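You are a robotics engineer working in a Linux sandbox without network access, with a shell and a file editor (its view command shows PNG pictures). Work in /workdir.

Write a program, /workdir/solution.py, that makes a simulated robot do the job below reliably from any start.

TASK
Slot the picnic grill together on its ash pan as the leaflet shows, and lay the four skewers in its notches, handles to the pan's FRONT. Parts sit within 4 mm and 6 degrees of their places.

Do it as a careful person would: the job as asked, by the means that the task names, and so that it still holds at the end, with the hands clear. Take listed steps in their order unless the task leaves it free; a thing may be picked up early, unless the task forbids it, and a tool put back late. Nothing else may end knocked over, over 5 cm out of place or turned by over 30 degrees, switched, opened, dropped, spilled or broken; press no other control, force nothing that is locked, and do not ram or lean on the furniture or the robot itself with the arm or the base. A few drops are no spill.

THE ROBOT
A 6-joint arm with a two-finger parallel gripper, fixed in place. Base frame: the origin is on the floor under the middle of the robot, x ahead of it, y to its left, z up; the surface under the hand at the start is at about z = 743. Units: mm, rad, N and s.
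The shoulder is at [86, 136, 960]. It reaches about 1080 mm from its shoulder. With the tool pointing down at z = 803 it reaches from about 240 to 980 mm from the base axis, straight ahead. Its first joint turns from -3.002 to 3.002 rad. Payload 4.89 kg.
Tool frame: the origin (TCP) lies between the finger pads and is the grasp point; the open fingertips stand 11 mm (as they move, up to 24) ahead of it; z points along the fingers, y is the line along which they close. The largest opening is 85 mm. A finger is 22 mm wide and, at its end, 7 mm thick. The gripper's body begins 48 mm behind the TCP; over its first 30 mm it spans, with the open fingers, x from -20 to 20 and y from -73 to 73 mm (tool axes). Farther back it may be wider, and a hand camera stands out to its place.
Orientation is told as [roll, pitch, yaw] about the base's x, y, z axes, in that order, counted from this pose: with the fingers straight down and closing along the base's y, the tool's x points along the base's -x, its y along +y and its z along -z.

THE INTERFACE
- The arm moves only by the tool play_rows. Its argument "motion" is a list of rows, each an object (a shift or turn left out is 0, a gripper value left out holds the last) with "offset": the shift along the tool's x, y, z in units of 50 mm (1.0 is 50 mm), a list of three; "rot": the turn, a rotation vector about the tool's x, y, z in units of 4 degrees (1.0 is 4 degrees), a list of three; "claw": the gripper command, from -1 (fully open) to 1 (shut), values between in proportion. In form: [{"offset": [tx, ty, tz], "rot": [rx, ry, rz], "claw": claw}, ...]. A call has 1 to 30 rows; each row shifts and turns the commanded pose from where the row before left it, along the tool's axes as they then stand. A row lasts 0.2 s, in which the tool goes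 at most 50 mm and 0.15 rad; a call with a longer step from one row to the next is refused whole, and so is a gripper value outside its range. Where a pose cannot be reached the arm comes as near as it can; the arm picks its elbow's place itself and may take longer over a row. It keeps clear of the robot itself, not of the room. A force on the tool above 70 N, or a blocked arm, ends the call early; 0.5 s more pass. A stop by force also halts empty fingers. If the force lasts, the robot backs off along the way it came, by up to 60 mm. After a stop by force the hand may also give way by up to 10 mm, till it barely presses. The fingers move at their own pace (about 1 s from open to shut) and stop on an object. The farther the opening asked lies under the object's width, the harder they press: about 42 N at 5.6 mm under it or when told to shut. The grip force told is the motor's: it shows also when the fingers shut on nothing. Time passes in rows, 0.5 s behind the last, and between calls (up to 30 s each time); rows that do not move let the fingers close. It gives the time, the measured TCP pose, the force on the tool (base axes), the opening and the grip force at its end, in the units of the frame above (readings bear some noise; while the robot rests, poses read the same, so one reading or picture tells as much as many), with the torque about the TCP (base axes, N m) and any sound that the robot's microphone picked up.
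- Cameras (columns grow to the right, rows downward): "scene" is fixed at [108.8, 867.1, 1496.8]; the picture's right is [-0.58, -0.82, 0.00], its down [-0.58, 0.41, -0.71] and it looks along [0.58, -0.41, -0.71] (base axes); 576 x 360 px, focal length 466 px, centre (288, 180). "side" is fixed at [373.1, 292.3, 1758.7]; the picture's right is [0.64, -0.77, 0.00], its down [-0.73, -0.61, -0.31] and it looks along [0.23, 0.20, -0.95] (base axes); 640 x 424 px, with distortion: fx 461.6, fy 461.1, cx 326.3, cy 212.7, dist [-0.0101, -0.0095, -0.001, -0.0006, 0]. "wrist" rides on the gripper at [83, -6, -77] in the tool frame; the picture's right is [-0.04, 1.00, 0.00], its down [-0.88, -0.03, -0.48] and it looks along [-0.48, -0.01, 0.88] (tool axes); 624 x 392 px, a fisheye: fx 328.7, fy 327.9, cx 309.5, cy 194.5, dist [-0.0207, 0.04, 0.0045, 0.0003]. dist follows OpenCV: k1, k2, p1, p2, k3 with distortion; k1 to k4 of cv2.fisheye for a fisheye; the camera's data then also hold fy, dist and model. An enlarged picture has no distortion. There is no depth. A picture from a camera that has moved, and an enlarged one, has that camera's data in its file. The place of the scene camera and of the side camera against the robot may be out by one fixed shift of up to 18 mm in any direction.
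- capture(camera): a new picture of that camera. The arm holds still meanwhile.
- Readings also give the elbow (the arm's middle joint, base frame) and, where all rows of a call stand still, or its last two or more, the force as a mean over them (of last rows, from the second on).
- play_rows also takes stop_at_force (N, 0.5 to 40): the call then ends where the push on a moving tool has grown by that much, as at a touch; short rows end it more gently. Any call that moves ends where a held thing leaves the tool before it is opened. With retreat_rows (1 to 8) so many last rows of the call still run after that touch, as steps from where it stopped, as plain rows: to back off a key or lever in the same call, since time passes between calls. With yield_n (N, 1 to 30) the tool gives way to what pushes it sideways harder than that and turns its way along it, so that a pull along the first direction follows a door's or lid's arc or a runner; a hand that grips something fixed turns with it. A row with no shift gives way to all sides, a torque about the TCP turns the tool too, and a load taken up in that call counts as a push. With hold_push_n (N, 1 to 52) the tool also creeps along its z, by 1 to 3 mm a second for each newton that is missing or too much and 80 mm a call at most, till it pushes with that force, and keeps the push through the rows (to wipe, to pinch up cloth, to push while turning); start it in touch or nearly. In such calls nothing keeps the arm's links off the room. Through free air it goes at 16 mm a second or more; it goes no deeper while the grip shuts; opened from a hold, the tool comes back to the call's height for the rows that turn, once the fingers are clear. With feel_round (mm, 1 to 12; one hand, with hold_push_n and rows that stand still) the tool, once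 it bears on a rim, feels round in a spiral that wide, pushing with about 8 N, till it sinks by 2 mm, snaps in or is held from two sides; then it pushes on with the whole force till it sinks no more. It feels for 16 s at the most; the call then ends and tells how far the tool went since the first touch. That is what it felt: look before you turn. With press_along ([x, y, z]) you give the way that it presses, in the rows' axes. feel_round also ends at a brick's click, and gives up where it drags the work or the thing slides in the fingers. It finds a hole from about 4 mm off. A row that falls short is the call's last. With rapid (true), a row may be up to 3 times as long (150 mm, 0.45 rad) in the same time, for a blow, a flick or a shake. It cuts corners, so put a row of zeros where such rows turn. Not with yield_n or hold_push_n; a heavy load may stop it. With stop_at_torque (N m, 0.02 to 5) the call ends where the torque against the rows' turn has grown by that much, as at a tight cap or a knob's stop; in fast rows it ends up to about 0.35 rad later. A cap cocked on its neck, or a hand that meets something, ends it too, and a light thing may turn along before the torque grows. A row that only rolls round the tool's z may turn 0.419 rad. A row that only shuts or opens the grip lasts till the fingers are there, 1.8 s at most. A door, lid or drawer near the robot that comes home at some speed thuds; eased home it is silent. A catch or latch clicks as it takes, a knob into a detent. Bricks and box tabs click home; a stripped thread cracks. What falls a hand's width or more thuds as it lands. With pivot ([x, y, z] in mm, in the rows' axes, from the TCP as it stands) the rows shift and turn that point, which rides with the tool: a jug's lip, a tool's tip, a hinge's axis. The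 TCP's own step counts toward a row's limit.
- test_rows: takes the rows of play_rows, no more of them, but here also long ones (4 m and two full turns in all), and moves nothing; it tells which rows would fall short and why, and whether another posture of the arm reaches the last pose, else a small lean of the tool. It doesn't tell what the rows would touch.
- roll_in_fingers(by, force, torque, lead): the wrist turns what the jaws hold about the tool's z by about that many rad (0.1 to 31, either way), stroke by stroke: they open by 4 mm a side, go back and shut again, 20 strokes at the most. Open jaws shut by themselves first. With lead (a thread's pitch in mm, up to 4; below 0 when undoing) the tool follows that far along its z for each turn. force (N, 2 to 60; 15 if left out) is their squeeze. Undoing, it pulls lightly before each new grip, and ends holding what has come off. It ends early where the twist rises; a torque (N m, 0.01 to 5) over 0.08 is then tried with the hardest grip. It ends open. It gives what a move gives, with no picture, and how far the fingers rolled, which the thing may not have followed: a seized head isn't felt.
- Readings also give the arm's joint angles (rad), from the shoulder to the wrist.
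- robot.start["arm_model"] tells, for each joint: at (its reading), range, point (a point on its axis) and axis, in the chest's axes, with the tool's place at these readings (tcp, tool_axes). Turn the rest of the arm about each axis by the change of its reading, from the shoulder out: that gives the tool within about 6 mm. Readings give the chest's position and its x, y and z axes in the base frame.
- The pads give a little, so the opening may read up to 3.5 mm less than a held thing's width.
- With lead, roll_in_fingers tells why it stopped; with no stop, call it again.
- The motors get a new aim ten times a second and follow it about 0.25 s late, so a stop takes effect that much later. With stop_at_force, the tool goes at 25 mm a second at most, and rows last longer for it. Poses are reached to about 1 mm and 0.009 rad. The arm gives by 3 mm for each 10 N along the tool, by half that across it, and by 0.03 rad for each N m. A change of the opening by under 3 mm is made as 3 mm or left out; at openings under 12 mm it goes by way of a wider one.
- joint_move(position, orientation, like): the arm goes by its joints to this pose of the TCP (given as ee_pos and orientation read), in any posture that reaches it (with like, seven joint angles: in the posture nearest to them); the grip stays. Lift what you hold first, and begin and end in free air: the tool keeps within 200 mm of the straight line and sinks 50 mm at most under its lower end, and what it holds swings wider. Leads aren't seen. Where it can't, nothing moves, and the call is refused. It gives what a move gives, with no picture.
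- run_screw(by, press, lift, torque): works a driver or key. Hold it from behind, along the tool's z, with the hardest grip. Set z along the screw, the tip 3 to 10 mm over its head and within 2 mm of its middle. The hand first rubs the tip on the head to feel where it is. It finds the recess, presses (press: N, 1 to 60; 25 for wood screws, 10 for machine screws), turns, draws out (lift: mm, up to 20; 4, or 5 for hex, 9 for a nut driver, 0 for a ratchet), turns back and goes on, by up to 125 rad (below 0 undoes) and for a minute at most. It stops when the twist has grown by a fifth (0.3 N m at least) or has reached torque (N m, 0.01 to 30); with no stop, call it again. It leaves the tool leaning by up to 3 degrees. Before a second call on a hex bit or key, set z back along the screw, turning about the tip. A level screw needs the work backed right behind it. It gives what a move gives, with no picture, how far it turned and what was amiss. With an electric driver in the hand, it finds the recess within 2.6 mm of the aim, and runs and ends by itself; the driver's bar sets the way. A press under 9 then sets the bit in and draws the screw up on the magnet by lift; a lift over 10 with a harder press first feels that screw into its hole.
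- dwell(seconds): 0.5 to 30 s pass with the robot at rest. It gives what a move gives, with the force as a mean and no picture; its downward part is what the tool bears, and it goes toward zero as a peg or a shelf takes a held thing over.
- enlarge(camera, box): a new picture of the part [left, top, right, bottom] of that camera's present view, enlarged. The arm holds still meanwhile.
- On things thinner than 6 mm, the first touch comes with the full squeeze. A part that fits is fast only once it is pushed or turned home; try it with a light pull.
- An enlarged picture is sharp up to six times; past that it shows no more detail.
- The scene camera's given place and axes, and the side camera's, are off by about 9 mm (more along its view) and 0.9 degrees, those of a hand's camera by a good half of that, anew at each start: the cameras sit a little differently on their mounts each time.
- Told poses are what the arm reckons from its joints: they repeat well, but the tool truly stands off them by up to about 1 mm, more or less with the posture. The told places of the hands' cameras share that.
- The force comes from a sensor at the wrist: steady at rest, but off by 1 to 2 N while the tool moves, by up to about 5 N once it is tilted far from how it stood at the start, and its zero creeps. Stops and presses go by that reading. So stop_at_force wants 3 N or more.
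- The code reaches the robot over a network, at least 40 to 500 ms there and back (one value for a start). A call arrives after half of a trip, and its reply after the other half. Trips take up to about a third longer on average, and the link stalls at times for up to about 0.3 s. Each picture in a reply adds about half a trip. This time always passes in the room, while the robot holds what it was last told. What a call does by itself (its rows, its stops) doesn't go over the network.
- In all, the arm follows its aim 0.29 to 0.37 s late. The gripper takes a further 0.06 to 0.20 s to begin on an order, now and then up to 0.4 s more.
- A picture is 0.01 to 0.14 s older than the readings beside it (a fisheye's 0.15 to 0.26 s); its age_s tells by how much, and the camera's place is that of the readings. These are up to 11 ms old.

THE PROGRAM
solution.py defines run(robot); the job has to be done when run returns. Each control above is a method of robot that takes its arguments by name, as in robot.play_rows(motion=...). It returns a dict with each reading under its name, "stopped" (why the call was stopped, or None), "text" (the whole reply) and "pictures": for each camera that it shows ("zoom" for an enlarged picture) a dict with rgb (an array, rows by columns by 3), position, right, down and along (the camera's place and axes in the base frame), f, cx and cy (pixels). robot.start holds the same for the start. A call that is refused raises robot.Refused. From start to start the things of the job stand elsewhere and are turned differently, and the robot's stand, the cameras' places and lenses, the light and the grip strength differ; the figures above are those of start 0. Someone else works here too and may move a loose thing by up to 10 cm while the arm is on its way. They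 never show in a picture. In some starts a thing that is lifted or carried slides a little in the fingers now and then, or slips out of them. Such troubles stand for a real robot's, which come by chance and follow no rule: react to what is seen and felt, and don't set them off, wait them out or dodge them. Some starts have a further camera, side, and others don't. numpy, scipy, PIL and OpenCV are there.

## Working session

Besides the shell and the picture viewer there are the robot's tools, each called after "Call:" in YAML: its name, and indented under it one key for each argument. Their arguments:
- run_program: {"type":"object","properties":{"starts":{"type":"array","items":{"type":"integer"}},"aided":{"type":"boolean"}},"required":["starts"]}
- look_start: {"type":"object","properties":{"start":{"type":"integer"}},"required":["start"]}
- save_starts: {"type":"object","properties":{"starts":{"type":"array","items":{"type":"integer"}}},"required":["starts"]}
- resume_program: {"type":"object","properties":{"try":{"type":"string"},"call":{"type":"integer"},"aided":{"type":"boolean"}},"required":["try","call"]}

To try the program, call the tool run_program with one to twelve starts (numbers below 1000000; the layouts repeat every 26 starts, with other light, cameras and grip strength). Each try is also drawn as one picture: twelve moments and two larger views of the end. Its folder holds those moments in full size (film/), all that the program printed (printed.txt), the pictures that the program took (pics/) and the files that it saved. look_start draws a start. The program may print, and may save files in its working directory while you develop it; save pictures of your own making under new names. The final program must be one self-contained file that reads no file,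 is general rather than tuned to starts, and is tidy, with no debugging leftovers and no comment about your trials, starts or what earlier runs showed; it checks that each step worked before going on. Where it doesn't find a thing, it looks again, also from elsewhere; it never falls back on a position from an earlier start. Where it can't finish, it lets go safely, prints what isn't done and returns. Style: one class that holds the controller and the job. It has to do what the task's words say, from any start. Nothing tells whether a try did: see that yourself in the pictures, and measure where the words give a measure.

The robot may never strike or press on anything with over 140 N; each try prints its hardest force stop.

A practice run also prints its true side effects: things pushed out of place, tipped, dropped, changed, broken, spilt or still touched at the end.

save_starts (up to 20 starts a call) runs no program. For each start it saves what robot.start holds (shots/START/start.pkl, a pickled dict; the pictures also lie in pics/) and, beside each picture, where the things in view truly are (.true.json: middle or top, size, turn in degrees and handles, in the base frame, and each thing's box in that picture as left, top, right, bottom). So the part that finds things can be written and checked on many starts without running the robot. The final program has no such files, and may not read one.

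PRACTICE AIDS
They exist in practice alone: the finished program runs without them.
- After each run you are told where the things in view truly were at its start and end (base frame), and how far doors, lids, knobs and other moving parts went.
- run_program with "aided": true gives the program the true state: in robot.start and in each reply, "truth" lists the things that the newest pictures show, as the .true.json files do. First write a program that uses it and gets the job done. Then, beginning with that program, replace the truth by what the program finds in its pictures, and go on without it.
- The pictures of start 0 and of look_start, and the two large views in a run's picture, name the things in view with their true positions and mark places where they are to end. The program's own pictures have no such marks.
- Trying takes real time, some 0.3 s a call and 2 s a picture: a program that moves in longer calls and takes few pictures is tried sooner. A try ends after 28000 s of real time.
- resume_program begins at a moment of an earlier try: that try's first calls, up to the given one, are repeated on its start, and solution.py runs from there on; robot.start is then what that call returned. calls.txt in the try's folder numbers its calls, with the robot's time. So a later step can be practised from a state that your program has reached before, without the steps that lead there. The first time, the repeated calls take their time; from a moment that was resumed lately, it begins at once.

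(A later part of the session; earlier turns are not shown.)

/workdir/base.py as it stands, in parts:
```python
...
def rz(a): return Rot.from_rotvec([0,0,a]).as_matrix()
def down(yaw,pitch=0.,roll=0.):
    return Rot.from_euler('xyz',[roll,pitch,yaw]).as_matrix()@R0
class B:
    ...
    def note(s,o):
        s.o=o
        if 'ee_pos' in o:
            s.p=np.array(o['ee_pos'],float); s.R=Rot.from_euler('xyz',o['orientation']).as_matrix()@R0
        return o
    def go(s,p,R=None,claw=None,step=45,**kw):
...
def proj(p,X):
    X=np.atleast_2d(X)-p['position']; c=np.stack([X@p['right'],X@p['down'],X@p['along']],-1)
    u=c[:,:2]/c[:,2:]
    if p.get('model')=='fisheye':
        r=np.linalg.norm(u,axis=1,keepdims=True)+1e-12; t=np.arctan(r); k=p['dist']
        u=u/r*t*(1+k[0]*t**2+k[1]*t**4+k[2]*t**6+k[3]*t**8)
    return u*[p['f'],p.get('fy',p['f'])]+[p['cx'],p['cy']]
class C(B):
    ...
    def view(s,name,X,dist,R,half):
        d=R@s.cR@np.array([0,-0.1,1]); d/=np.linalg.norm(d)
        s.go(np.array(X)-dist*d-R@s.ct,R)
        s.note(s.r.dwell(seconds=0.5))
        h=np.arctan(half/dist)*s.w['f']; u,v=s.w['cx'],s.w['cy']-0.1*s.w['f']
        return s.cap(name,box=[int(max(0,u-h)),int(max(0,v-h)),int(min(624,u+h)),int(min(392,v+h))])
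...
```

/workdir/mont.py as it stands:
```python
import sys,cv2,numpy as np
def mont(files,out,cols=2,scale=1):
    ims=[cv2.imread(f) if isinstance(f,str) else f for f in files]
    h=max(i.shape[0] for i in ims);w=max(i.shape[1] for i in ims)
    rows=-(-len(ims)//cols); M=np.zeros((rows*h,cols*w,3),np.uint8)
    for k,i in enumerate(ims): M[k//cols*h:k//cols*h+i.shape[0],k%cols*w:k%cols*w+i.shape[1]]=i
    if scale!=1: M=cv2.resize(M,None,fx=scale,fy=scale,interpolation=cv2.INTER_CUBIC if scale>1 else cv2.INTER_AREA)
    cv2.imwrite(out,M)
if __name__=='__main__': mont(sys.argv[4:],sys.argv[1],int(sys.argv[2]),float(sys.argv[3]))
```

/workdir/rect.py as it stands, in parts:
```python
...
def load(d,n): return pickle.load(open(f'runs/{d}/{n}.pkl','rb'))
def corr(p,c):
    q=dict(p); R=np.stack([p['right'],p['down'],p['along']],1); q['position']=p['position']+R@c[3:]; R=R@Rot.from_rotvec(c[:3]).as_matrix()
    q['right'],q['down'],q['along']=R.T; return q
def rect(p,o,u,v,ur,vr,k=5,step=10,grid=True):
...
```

View /workdir/pics/a.png

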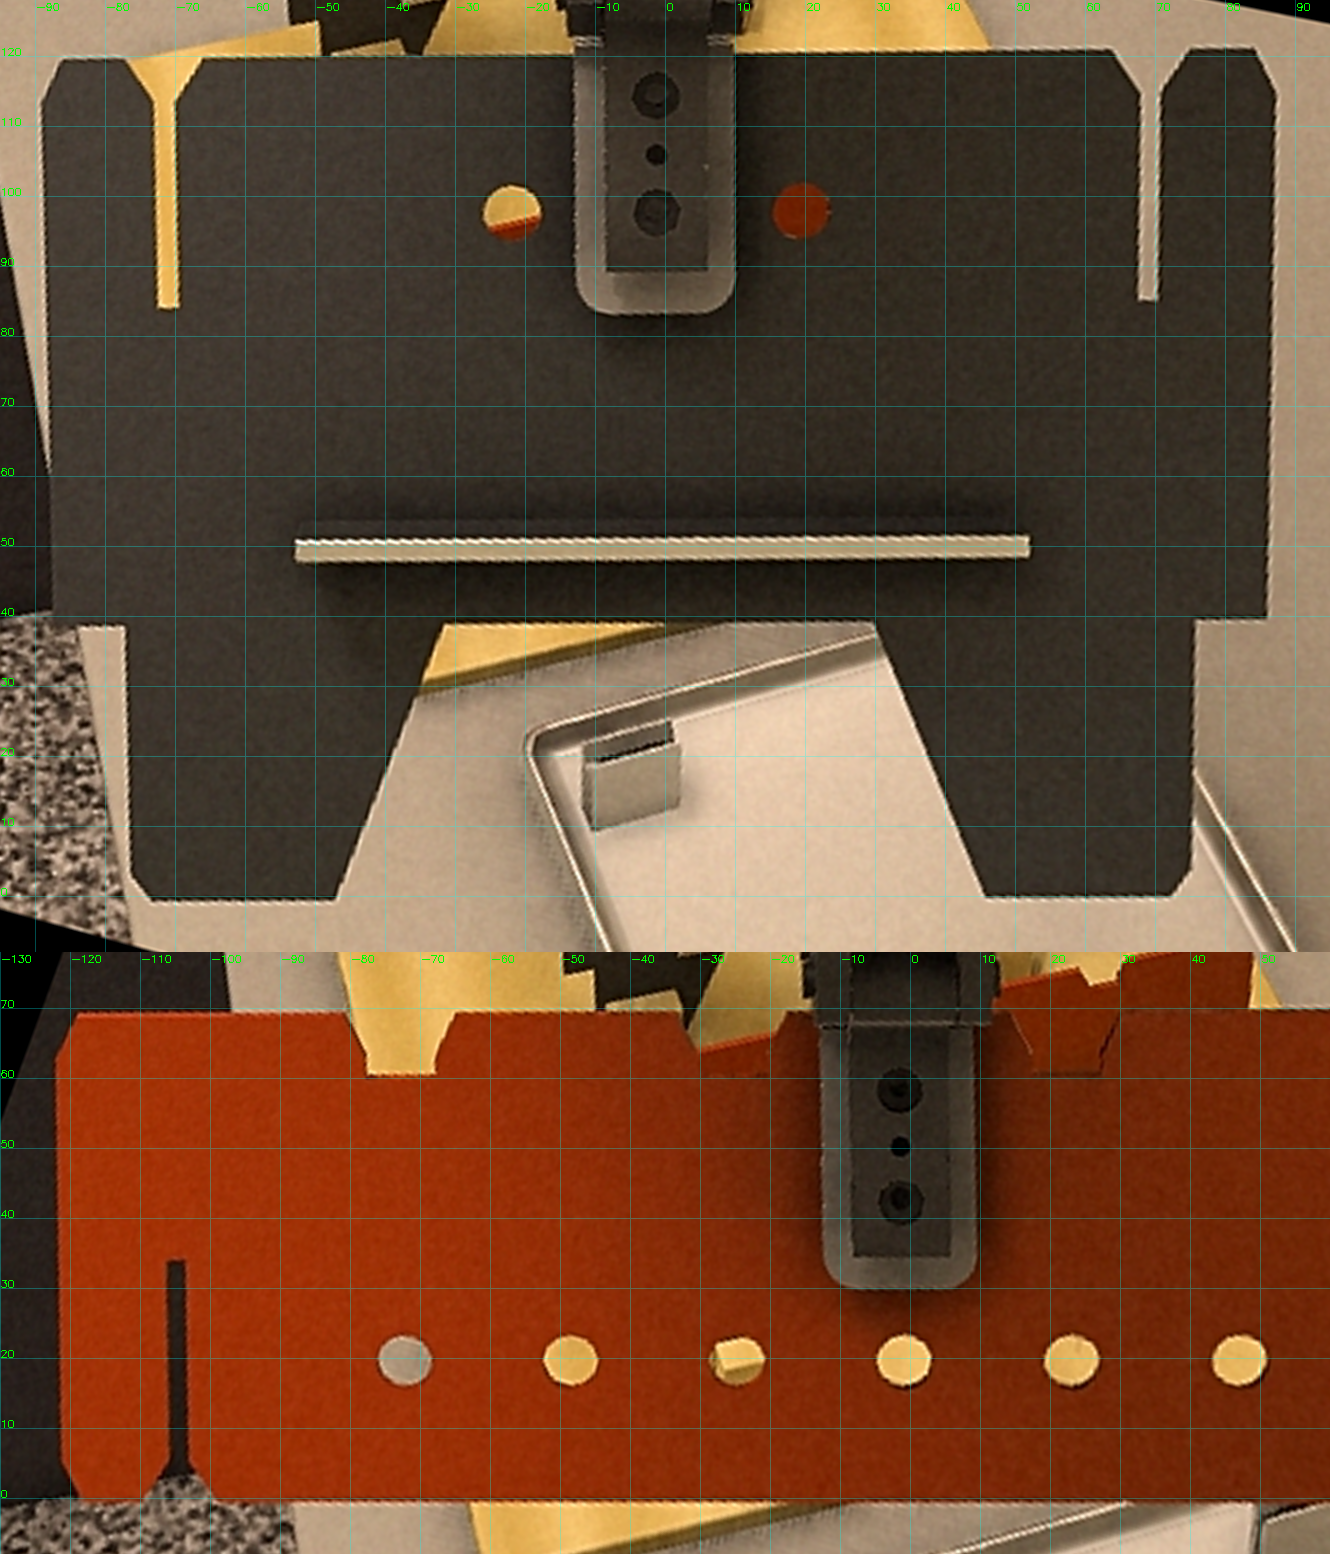

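```bash
cd /workdir && cat base.py > solution.py; cat >> solution.py <<'E'
def run(robot):
    b=C(robot); T=robot.start['truth']
    def show(n,o): b.note(o); print(n,o['t'],o['ee_pos'],o['orientation'],o['wrist_force'],o.get('mean force'),o['moment'])
    show('start',robot.start)
    for i in range(4): show('zero',robot.play_rows(motion=[{}]))
    for k in range(2):
        show('fwd',robot.play_rows(motion=[{'offset':[-1,0,0]}]*4))
        show('dwell',robot.dwell(seconds=.5)); show('dwell',robot.dwell(seconds=2))
        show('zero',robot.play_rows(motion=[{}]*3))
        show('back',robot.play_rows(motion=[{'offset':[1,0,0]}]*4+[{}]*3))
    for i in range(5): show('small',robot.play_rows(motion=[{'offset':[-.01,0,0]}]))
    for i in range(5): show('small',robot.play_rows(motion=[{'rot':[0,0,.05]}]))
    print(robot.test_rows(motion=[{'offset':[-20,0,0]}]))
    b.go([700,250,1000],down(0.2,-.5))
    o=b.view('leaf',[850,170,810],200,down(0.2,-.6),90)
    o=b.view('leaf2',[820,310,810],200,down(0.2,-.6),90)
E
```

```text
(no output)
```

Call:
run_program:
  starts: [2]
  aided: true

```text
start 2: the program ran to its end; ended at 45 s after 32 calls; force stops 0; side effects: none; picture: runs/007_start2/film.png
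truly, at the start (base frame, mm): steel ash pan middle [553.0, 339.0, 761.0], turned -84.0 degrees; black end plate middle [514.0, 738.0, 813.0], turned 4.0 degrees; red side plate middle [523.0, 609.0, 788.0], turned -176.0 degrees; black end plate middle [519.0, 672.0, 813.0], turned 4.0 degrees; red side plate middle [528.0, 543.0, 788.0], turned -176.0 degrees; fire grate middle [537.0, -42.0, 767.0], turned 174.0 degrees; flat skewer middle [557.0, 141.0, 767.0], turned -96.0 degrees; flat skewer middle [553.0, 108.0, 767.0], turned -96.0 degrees; flat skewer middle [550.0, 75.0, 767.0], turned -96.0 degrees; flat skewer middle [546.0, 42.0, 767.0], turned -96.0 degrees; plate rack middle [521.0, 645.0, 760.0], turned -86.0 degrees
truly, at the end (base frame, mm): steel ash pan middle [553.0, 339.0, 761.0], turned -84.0 degrees; black end plate middle [514.0, 738.0, 813.0], turned 4.0 degrees; red side plate middle [523.0, 609.0, 788.0], turned -176.0 degrees; black end plate middle [519.0, 672.0, 813.0], turned 4.0 degrees; red side plate middle [528.0, 543.0, 788.0], turned -176.0 degrees; fire grate middle [537.0, -42.0, 767.0], turned 174.0 degrees; flat skewer middle [557.0, 141.0, 767.0], turned -96.0 degrees; flat skewer middle [553.0, 108.0, 767.0], turned -96.0 degrees; flat skewer middle [550.0, 75.0, 767.0], turned -96.0 degrees; flat skewer middle [546.0, 42.0, 767.0], turned -96.0 degrees; picnic grill leaflet middle [889.0, 321.0, 876.0], turned -78.0 degrees; red tape gun middle [629.0, 403.0, 577.0], turned 9.0 degrees; skewer board middle [544.0, 26.0, 755.0], turned -96.0 degrees; plate rack middle [521.0, 645.0, 760.0], turned -86.0 degrees
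one [-0.09, -0.01, 0.01]
small 32.9 [337.2, 491.7, 1009.5] [0.0, 0.0, -0.01] [-0.2, 0.4, -0.7] None [-0.07, -0.03, 0.0]
small 33.8 [337.2, 491.7, 1009.5] [0.0, 0.0, -0.019] [0.2, 0.1, -0.6] None [-0.02, 0.03, 0.02]
{'stopped': None, 'text': 'would fall short: row 1 (row 1: joint 3 at its end (1 is at the shoulder); short by 548.0 mm and 0.0 rad; no clear posture reaches the last pose from here)', 'would fall short': 'row 1 (row 1: joint 3 at its end (1 is at the shoulder); short by 548.0 mm and 0.0 rad; no clear posture reaches the last pose from here)', 'truth': [{'name': 'steel ash pan', 'centre': [553.0, 339.0, 761.0], 'size': [274.0, 183.0, 37.0], 'yaw': -84.0, 'tilt': 0, 'foot_top_z': [743.0, 780.0]}, {'name': 'black end plate', 'centre': [514.0, 738.0, 813.0], 'size': [173.0, 15.0, 122.0], 'yaw': 4.0, 'tilt': 1, 'foot_top_z': [752.0, 874.0]}, {'name': 'red side plate', 'centre': [523.0, 609.0, 788.0], 'size': [248.0, 2.0, 71.0], 'yaw': -176.0, 'tilt': 0, 'foot_top_z': [752.0, 823.0]}, {'name': 'black end plate', 'centre': [519.0, 672.0, 813.0], 'size': [173.0, 15.0, 122.0], 'yaw': 4.0, 'tilt': 1, 'foot_top_z': [752.0, 874.0]}, {'name': 'red side plate', 'centre': [528.0, 543.0, 788.0], 'size': [248.0, 2.0, 71.0], 'yaw': -176.0, 'tilt': 0, 'foot_top_z': [752.0, 823.0]}, {'name': 'fire grate', 'centre': [537.0, -42.0, 767.0], 'size': [208.0, 133.0, 30.0], 'yaw': 174.0, 'tilt': 0, 'foot_top_z': [752.0, 783.0]}, {'name': 'flat skewer', 'centre': [557.0, 141.0, 767.0], 'size': [14.0, 256.0, 14.0], 'yaw': -96.0, 'tilt': 0, 'foot_top_z': [760.0, 774.0]}, {'name': 'flat skewer', 'centre': [553.0, 108.0, 767.0], 'size': [14.0, 256.0, 14.0], 'yaw': -96.0, 'tilt': 0, 'foot_top_z': [760.0, 774.0]}, {'name': 'flat skewer', 'centre': [550.0, 75.0, 767.0], 'size': [14.0, 256.0, 14.0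], 'yaw': -96.0, 'tilt': 0, 'foot_top_z': [760.0, 774.0]}, {'name': 'flat skewer', 'centre': [546.0, 42.0, 767.0], 'size': [14.0, 256.0, 14.0], 'yaw': -96.0, 'tilt': 0, 'foot_top_z': [760.0, 774.0]}, {'name': 'plate rack', 'centre': [521.0, 645.0, 760.0], 'size': [285.0, 305.0, 34.0], 'yaw': -86.0, 'tilt': 0, 'foot_top_z': [743.0, 777.0]}], 'pictures': {}}
go [ 700.  250. 1000.] -> [ 699.5  250.3 1000.4] ang [-0.06  0.06  0.1 ] F [0.2, 0.3, -0.3] w 85.3 None t 37.7 []
go [789.4 167.5 895.8] -> [789.4 167.4 895.8] ang [-0.01 -0.06 -0.19] F [0.7, 0.8, -0.4] w 85.3 None t 39.4 []
go [759.4 307.5 895.8] -> [760.7 306.9 895.8] ang [ 0.01 -0.06  0.19] F [-0.5, 1.0, -0.2] w 85.3 None t 43.2 []
```

```bash
cd /workdir && d=runs/007_start2; head -25 $d/printed.txt | cut -c1-130; python3 -c "
import cv2
from mont import *
f=cv2.imread('$d/film.png'); print(f.shape); h=f.shape[0]
a=np.hstack([cv2.imread('$d/leaf.png')[::-1,::-1],cv2.imread('$d/leaf2.png')[::-1,::-1]])
f=f[int(h*.58):]; f=cv2.resize(f,(1248,int(f.shape[0]*1248/f.shape[1])))
cv2.imwrite('pics/a.png',np.vstack([a,f]))"
```

```text
start 0.0 [335.3, 491.6, 1009.7] [0.0, 0.0, -0.002] [0.0, 0.0, 0.0] None [0.0, 0.0, 0.0]
zero 0.9 [335.2, 491.7, 1009.7] [0.0, 0.0, -0.002] [0.0, 0.0, -0.3] [-0.04, 0.11, -0.08] [-0.01, -0.01, 0.0]
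zero 1.9 [335.2, 491.7, 1009.7] [0.0, 0.0, -0.002] [-0.3, 0.1, 0.2] [-0.07, 0.11, -0.1] [-0.02, -0.05, 0.0]
zero 2.9 [335.2, 491.7, 1009.7] [0.0, 0.0, -0.002] [0.1, 0.3, -0.1] [-0.05, 0.15, -0.06] [-0.04, 0.02, 0.0]
zero 3.9 [335.2, 491.7, 1009.7] [0.0, 0.0, -0.002] [0.0, 0.0, -0.4] [-0.02, 0.15, -0.04] [-0.01, 0.0, 0.01]
fwd 6.4 [534.4, 491.8, 1009.7] [0.0, 0.0, -0.002] [-0.1, 0.3, -0.7] None [-0.05, -0.01, 0.0]
dwell 7.5 [534.3, 491.8, 1009.7] [0.0, 0.0, -0.002] [-0.4, 0.4, -0.3] [-0.44, 0.34, -0.59] [-0.06, -0.06, 0.0]
dwell 10.2 [534.3, 491.8, 1009.7] [0.0, 0.0, -0.002] [-0.5, -0.2, -0.6] [-0.44, 0.35, -0.62] [0.01, -0.05, 0.01]
zero 12.5 [535.2, 491.5, 1009.5] [0.0, 0.0, -0.002] [-0.3, 0.1, -0.5] [-0.45, 0.34, -0.59] [-0.02, -0.05, 0.0]
back 14.7 [335.0, 492.1, 1009.7] [0.0, 0.0, -0.002] [-0.1, 0.0, -0.5] [-0.85, 0.18, -0.68] [0.02, -0.01, 0.0]
fwd 16.4 [535.5, 491.3, 1009.5] [-0.001, 0.002, -0.002] [-0.5, 0.1, -0.4] None [-0.02, -0.07, -0.01]
dwell 17.7 [535.4, 491.3, 1009.6] [0.0, 0.0, -0.002] [-0.4, -0.1, -0.1] [-0.33, 0.06, -0.26] [0.0, -0.06, -0.02]
dwell 20.3 [535.3, 491.3, 1009.5] [0.0, 0.0, -0.002] [0.1, 0.4, -0.2] [-0.28, 0.06, -0.27] [-0.07, 0.02, 0.0]
zero 21.7 [535.3, 491.3, 1009.5] [0.0, 0.0, -0.002] [-0.2, 0.1, -0.2] [-0.26, 0.05, -0.29] [-0.03, -0.03, 0.0]
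back 23.9 [335.0, 491.6, 1009.7] [0.0, 0.0, -0.002] [0.0, 0.1, -0.3] [-0.55, 0.07, -0.31] [-0.01, 0.0, 0.01]
small 24.9 [335.1, 491.6, 1009.7] [0.0, 0.0, -0.002] [0.1, 0.0, -0.4] None [0.0, 0.02, 0.0]
small 25.9 [335.8, 491.4, 1009.6] [0.0, 0.0, -0.002] [0.1, 0.3, 0.0] None [-0.05, 0.02, 0.0]
small 26.9 [336.1, 492.1, 1009.5] [-0.001, 0.0, -0.002] [0.7, 0.2, -0.4] None [-0.04, 0.1, 0.01]
small 27.9 [337.2, 491.7, 1009.6] [0.0, 0.0, -0.002] [0.1, 0.2, -0.3] None [-0.03, 0.02, 0.0]
small 28.9 [337.2, 491.7, 1009.5] [0.0, 0.0, -0.002] [-0.2, 0.4, -0.1] None [-0.07, -0.03, 0.0]
small 29.9 [337.2, 491.7, 1009.5] [0.0, 0.0, -0.002] [-0.4, 0.5, -0.3] None [-0.09, -0.04, 0.0]
small 30.9 [337.2, 491.7, 1009.5] [0.0, 0.0, -0.01] [-0.5, 0.0, -0.7] None [-0.02, -0.07, 0.0]
small 31.9 [337.2, 491.7, 1009.5] [0.0, 0.0, -0.01] [-0.1, 0.5, -0.7] None [-0.09, -0.01, 0.01]
small 32.9 [337.2, 491.7, 1009.5] [0.0, 0.0, -0.01] [-0.2, 0.4, -0.7] None [-0.07, -0.03, 0.0]
small 33.8 [337.2, 491.7, 1009.5] [0.0, 0.0, -0.019] [0.2, 0.1, -0.6] None [-0.02, 0.03, 0.02]
(1000, 1280, 3)
```

View /workdir/pics/a.png

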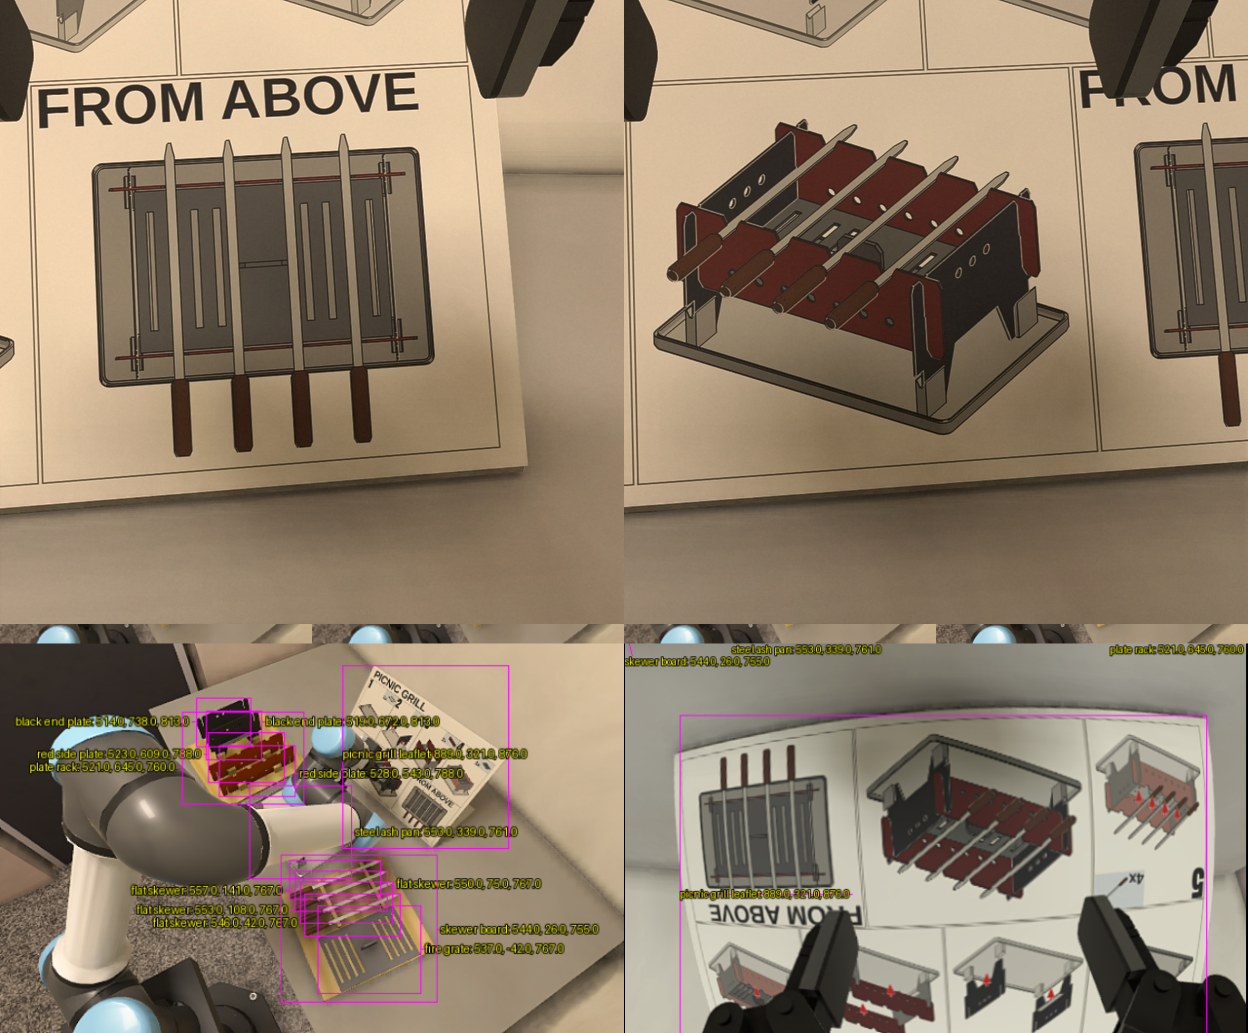

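```bash
cd /workdir && cat > m2.py <<'E'
from rect import *
from scipy.ndimage import map_coordinates as mc
im=cv2.imread('runs/007_start2/leaf.png')[::-1,::-1].copy(); g=im.mean(2)
c=np.array([[91,164],[419,147],[435,363],[100,388]],float); L=[]
for i in range(4):
    a,b=c[i],c[(i+1)%4]; t=(b-a)/np.linalg.norm(b-a); n=np.array([t[1],-t[0]]); P=[]
    for s in np.linspace(.05,.95,60):
        d=np.arange(-4,4,.1); q=a+s*(b-a)+d[:,None]*n; pr=mc(g,q.T[::-1],order=3); P.append(q[np.argmax(np.gradient(pr))])
    l=cv2.fitLine(np.float32(P),cv2.DIST_L1,0,.01,.01).ravel(); L.append(np.cross([l[2],l[3],1],[l[2]+l[0],l[3]+l[1],1]))
C=np.array([np.cross(L[i-1],L[i]) for i in range(4)]); C=C[:,:2]/C[:,2:]
k=5; e=.4
H=cv2.getPerspectiveTransform(np.float32(C),np.float32((np.array([[-135-e,-90-e],[135+e,-90-e],[135+e,90+e],[-135-e,90+e]])+[140,110])*k))
w=cv2.warpPerspective(im,H,(280*k,270*k),flags=cv2.INTER_CUBIC); G=w.astype(float)
from scipy.signal import find_peaks
def prof(p,o,n): print(n,[round(i/k-o,1) for i in find_peaks(-p,prominence=6)[0].tolist()])
for x in (-72,-24,24,72):
    p=G[:,(x+140)*k-3:(x+140)*k+4].mean((1,2)); prof(p,110,'skewer dark'); prof(-abs(np.gradient(p))*5,110,' grad')
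prof(G[:,(140-38)*k:(140-30)*k].mean((1,2)),110,'col'); prof(G[:,(140-5)*k:(140+5)*k].mean((1,2)),110,'col0');prof(G[(110-20)*k:(110-10)*k].mean((0,2)),140,'row'); prof(G[(110+110)*k:(110+130)*k].mean((0,2)),140,'handles')
X,Y,Z=np.eye(3); d='005_start2'; s=1.016
R=rz(np.radians(-6))*s
a=rect(load(d,'g1'),[537,-42,755],R[:,0],R[:,1],(-125,145),(-75,105),k=5)
b=rect(load(d,'g7'),[537,-42,752],R[:,0],Z*s,(-35,35),(-15,45),k=5)
c=rect(load(d,'s2'),[553,108,767],R[:,0],Z*s,(-140,-40),(-30,30),k=5)
e=rect(load(d,'s3'),[553,108,767],R[:,0],Z*s,(40,140),(-30,30),k=5)
cv2.imwrite('pics/a.png',np.vstack([a,np.hstack([b,c,e])]))
E
python3 m2.py
```

```text
skewer dark [-103.8, 85.4, 88.2, 147.2, 151.8]
 grad [-106.0, -104.6, -103.4, -102.4, 85.8, 87.4, 88.4, 146.8, 148.4, 149.4, 158.4]
skewer dark [-103.8, 85.6, 88.2, 147.6, 152.6]
 grad [-106.0, -104.4, -103.4, -102.4, 85.2, 86.0, 87.4, 88.6, 146.8, 148.4, 150.0, 158.4]
skewer dark [-103.8, 85.4, 88.4, 147.4, 157.6]
 grad [-106.0, -104.6, -103.4, -102.4, 86.2, 87.4, 88.8, 147.2, 148.4, 149.8, 158.2]
skewer dark [-103.8, 85.8, 88.2, 147.2, 155.6]
 grad [-106.2, -104.4, -103.4, -102.4, -99.6, 86.4, 87.4, 89.0, 146.8, 148.4, 149.4, 158.6]
col [-89.4, -86.0, -72.6, -69.0, -65.0, -48.2, 45.6, 48.2, 64.8, 68.6, 83.4, 85.8, 89.6, 130.2]
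col0 [-89.4, -86.0, -71.8, -69.0, -67.4, -65.0, -2.0, 2.0, 64.8, 67.2, 68.8, 83.4, 85.8, 89.4, 157.8]
row [-134.4, -131.0, -112.4, -105.6, -101.8, -93.2, -91.0, -86.8, -76.2, -70.8, -67.8, -57.2, -53.8, -50.8, -39.2, -35.4, -32.6, -28.4, -25.6, -19.6, 19.6, 22.6, 28.2, 32.6, 35.4, 39.4, 50.8, 54.2, 57.2, 67.8, 73.2, 76.2, 86.8, 91.0, 93.4, 101.8, 104.6, 107.6, 131.2, 134.4]
handles [-81.4, -78.2, -65.6, -30.4, -17.6, -2.2, 17.6, 30.4, 33.6, 65.6, 78.2]
```

View /workdir/pics/a.png

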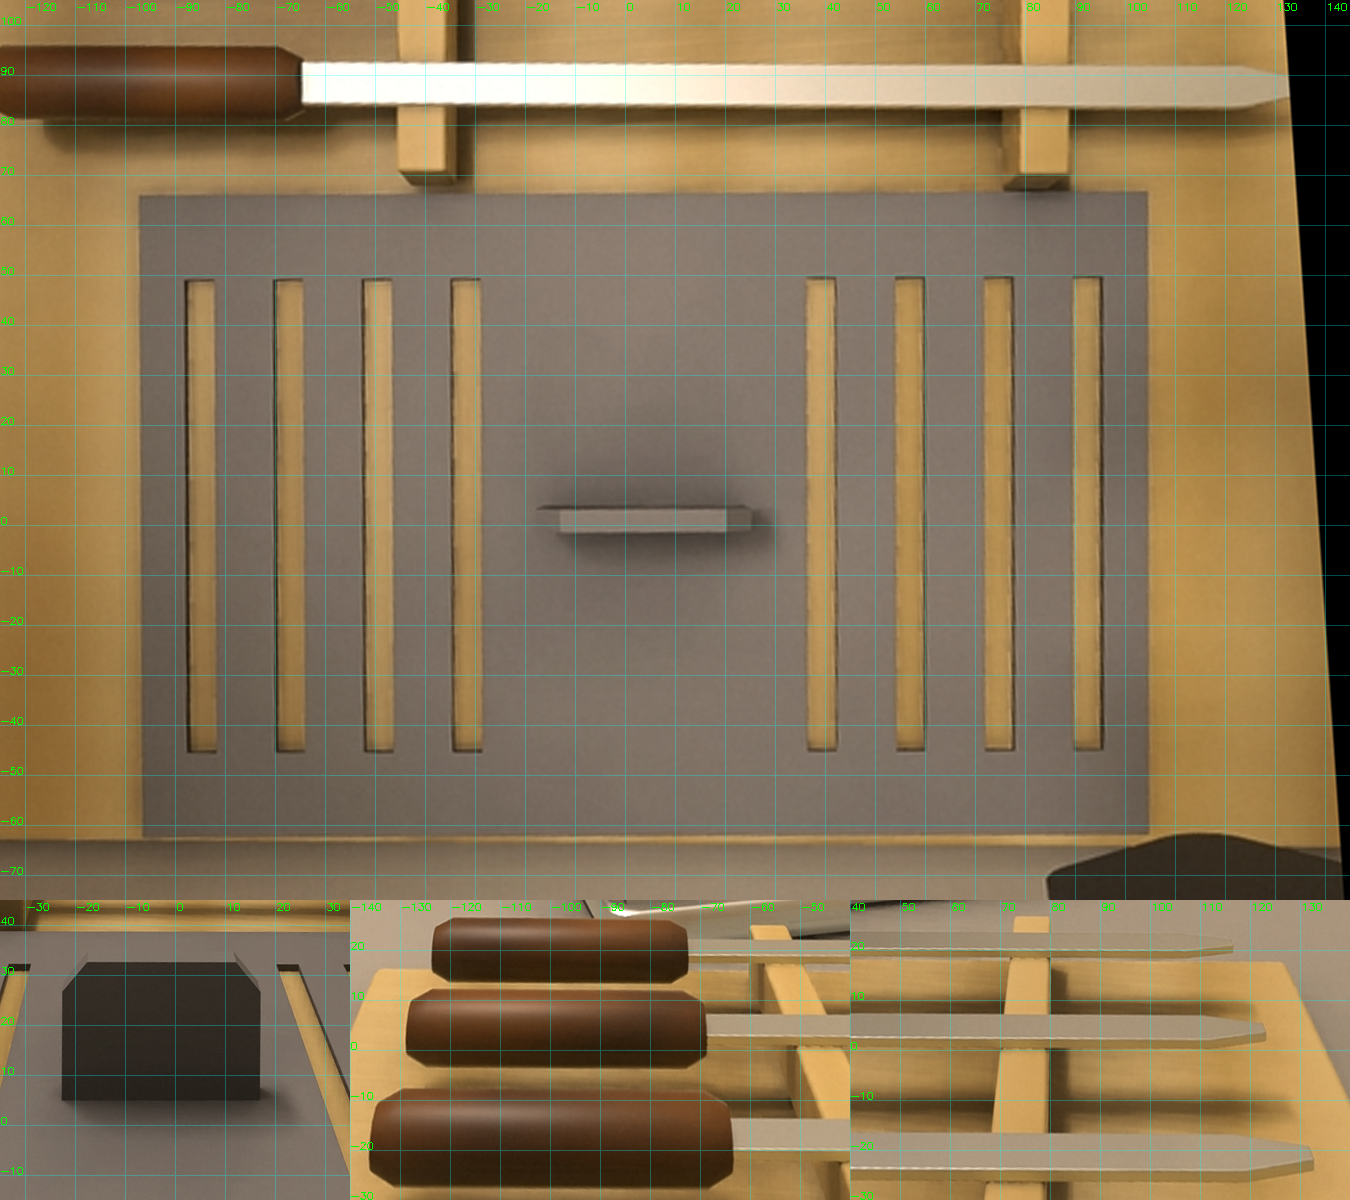

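```bash
cd /workdir && cat > m3.py <<'E'
from rect import *
from scipy.ndimage import gaussian_filter1d as g1
X,Y,Z=np.eye(3)
def unit(v): return v/np.linalg.norm(v,axis=-1,keepdims=True)
def ring(c,step=4):
    c=np.array(c,float); P=[];T=[]
    for a,b in zip(c,np.roll(c,-1,0)):
        n=max(1,int(np.linalg.norm(b-a)/step))
        for u in (np.arange(n)+.5)/n: P.append(a+u*(b-a)); T.append(unit(b-a))
    return np.array(P),np.array(T)
def box(x0,x1,y0,y1): return [(x0,y0,1),(x1,y0,1),(x1,y1,1),(x0,y1,1)]
rs=[ring(box(-102,102,-65,65))]+[ring(box(x-3,x+3,-48,48)[::-1]) for x in (-90,-72,-54,-36,36,54,72,90)]
P0=np.vstack([r[0] for r in rs]);T0=np.vstack([r[1] for r in rs]);O0=np.cross(T0,Z)
def match(v,R,p,s,rad):
    eye=R.T@(v['position']-p)/s; P=P0-np.sign(((eye-P0)*O0).sum(1))[:,None]*Z
    W=p+s*P@R.T; T=T0@R.T; N=unit(np.cross(W-v['position'],T)); N*=np.sign((N*(O0@R.T)).sum(1))[:,None]
    d=np.arange(-rad,rad,.15); uv=proj(v,(W[:,None]+d[:,None]*N[:,None]).reshape(-1,3)).reshape(len(W),-1,2).astype(np.float32)
    f=v['rgb'].astype(np.float32); pr=cv2.remap(f[...,0]*1.2-f[...,2],uv[...,0],uv[...,1],cv2.INTER_LINEAR)
    g=g1(pr,3,axis=1,order=1); i=(g*np.exp(-(d/rad)**2)).argmax(1); ok=g.max(1)>1
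    Q=W+d[i][:,None]*N; Rc=np.stack([v['right'],v['down'],v['along']],1)
    return P[ok],(unit(np.cross(Q-v['position'],T))@Rc)[ok]
def solve(obs,R,p,s,c,full):
    for it in range(15):
        J=[];r=[]
        for v,P,N in obs:
            v=corr(v,c); Rc=np.stack([v['right'],v['down'],v['along']],1); Nw=N@Rc.T; A=s*P@R.T; Xc=(p+A-v['position'])@Rc
            r.append((N*Xc).sum(1)); J.append(np.c_[np.cross(A,Nw),Nw,(Nw*A).sum(1)/s,np.cross(N,Xc),-N])
        rr=r; J=np.vstack(J)[:,:13 if full else 6]; r=np.concatenate(r); w=1/np.sqrt(1+(r/max(.2,2*np.median(abs(r))))**2)
        x=np.zeros(13); x[:J.shape[1]]=np.linalg.lstsq(J*w[:,None],-r*w,rcond=None)[0]
        R=Rot.from_rotvec(x[:3]).as_matrix()@R; p=p+x[3:6]; s+=x[6]; c=c+x[7:]
    return R,p,s,c,[np.median(abs(a)).round(2) for a in rr]
d='005_start2'; obs=[]
for i in range(6):
    v=load(d,f'g{i}'); R=rz(np.radians(-6)); p=np.array([537,-42,752.]); s=1.016
    for rad in (8,5,3,1.5):
        o=(v,*match(v,R,p,s,rad)); R,p,_,_,e=solve([o],R,p,s,np.zeros(6),False)
    print(p.round(1),np.degrees(Rot.from_matrix(R).as_rotvec()).round(2),e); obs.append(o)
R,p,s,c,e=solve(obs,R,p,s,np.zeros(6),True); print(p.round(1),np.degrees(Rot.from_matrix(R).as_rotvec()).round(2),s,np.degrees(c[:3]),c[3:],e)
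R=rz(np.radians(6.3))*s; o=np.array([553,339,p[2]-9*s]); L=lambda n:corr(load(d,n),c)
k=11
a=rect(L('k0'),o+R@[0,0,36],R[:,0],R[:,1],(-90,-40),(-125,-85),k=k,step=5)
a2=rect(L('k0'),o+R@[0,0,12],R[:,0],R[:,1],(-100,-50),(-145,-105),k=k,step=5)
b=rect(L('k1'),o+R@[-78,0,0],R[:,1],R[:,2],(-130,-80),(0,40),k=k,step=5)
e=rect(L('k2'),o+R@[0,-110,0],R[:,0],R[:,2],(-90,-40),(0,40),k=k,step=5)
f=rect(L('k1'),o+R@[-90,0,0],R[:,1],R[:,2],(-140,-90),(-10,30),k=k,step=5)
g=rect(L('p0'),o+R@[0,0,36],R[:,0],R[:,1],(40,90),(85,125),k=k,step=5)
from mont import *
mont([a,a2,b,e,f,g],'pics/a.png',3)
E
python3 m3.py
```

```text
[541.4 -40.1 751.9] [ 0.17 -0.06 -5.74] [np.float64(0.02)]
[541.  -40.3 749.5] [ 0.16 -0.21 -5.84] [np.float64(0.03)]
[534.6 -37.6 751.9] [ 0.48  0.37 -5.7 ] [np.float64(0.02)]
[534.4 -38.2 749.3] [ 0.21  0.31 -5.87] [np.float64(0.04)]
[540.1 -47.5 751.9] [-0.44 -0.12 -5.7 ] [np.float64(0.04)]
[533.5 -47.7 752.5] [-0.46  0.07 -5.69] [np.float64(0.01)]
[536.5 -42.9 751.8] [-0.08  0.2  -5.72] 0.8596551911125895 [ 0.36954505 -0.25235642 -0.13354243] [-1.58271418 -6.24307368 37.97836792] [np.float64(0.04), np.float64(0.06), np.float64(0.06), np.float64(0.09), np.float64(0.08), np.float64(0.06)]
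```

View /workdir/pics/a.png

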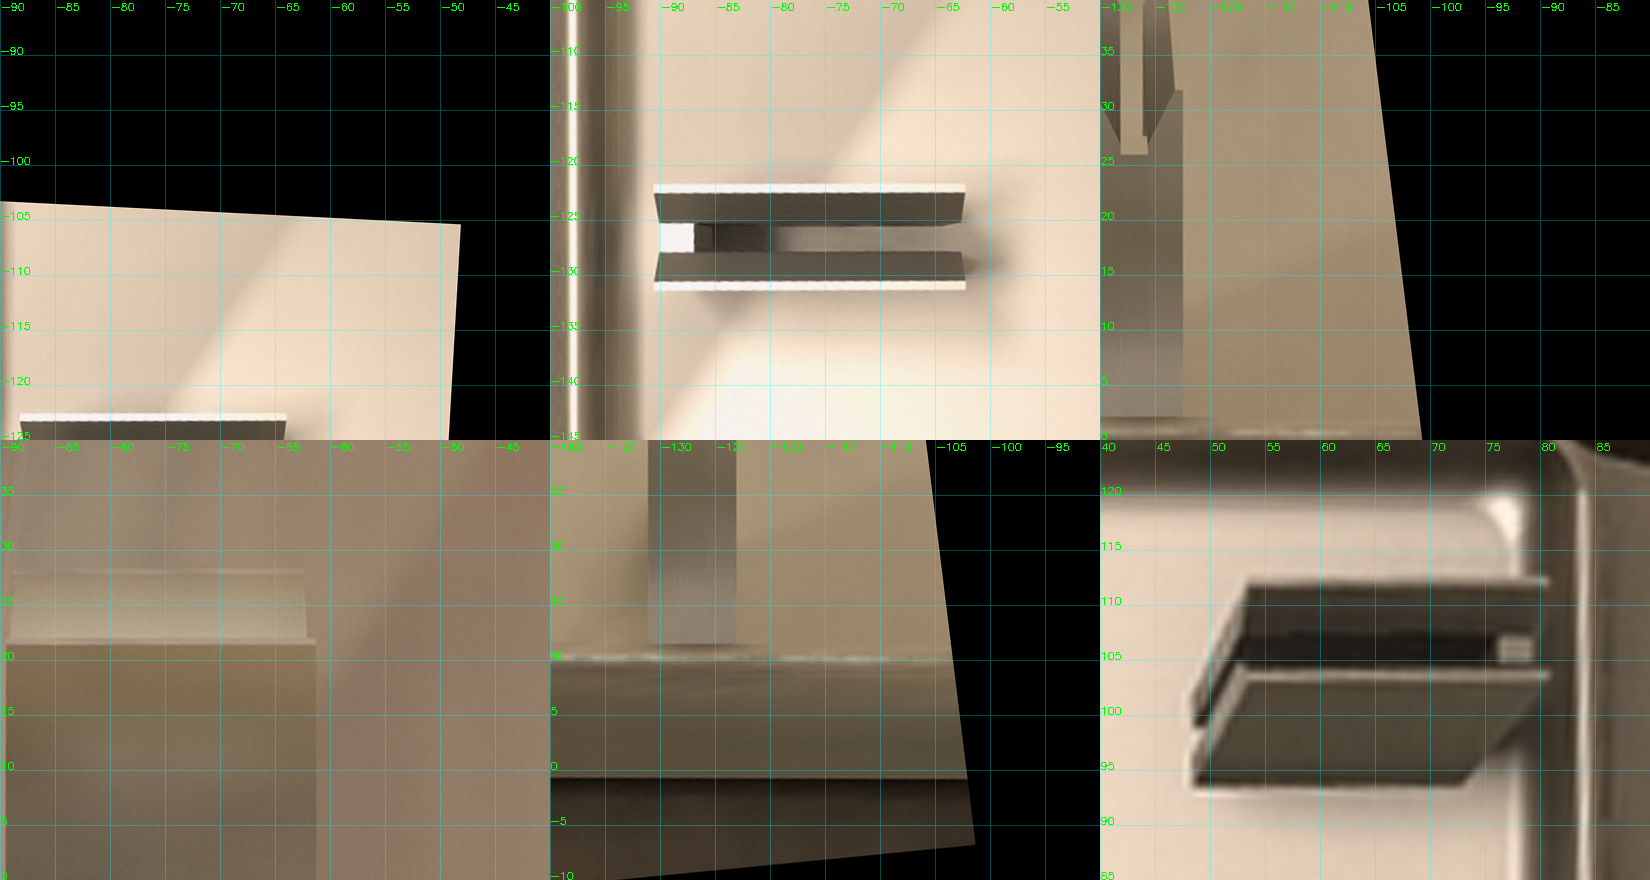

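```bash
cd /workdir && sed -i 's|(Nw\*A).sum(1)/s|0*(Nw*A).sum(1)/s|' m3.py && python3 m3.py | tail -1
```

```text
[536.4 -43.  751.9] [-0.06  0.2  -5.86] 1.016000000000001 [ 0.37622211 -0.29574481 -0.00890407] [-1.7235861  -2.48847195 -2.38341746] [np.float64(0.11), np.float64(0.07), np.float64(0.08), np.float64(0.09), np.float64(0.13), np.float64(0.14)]
```

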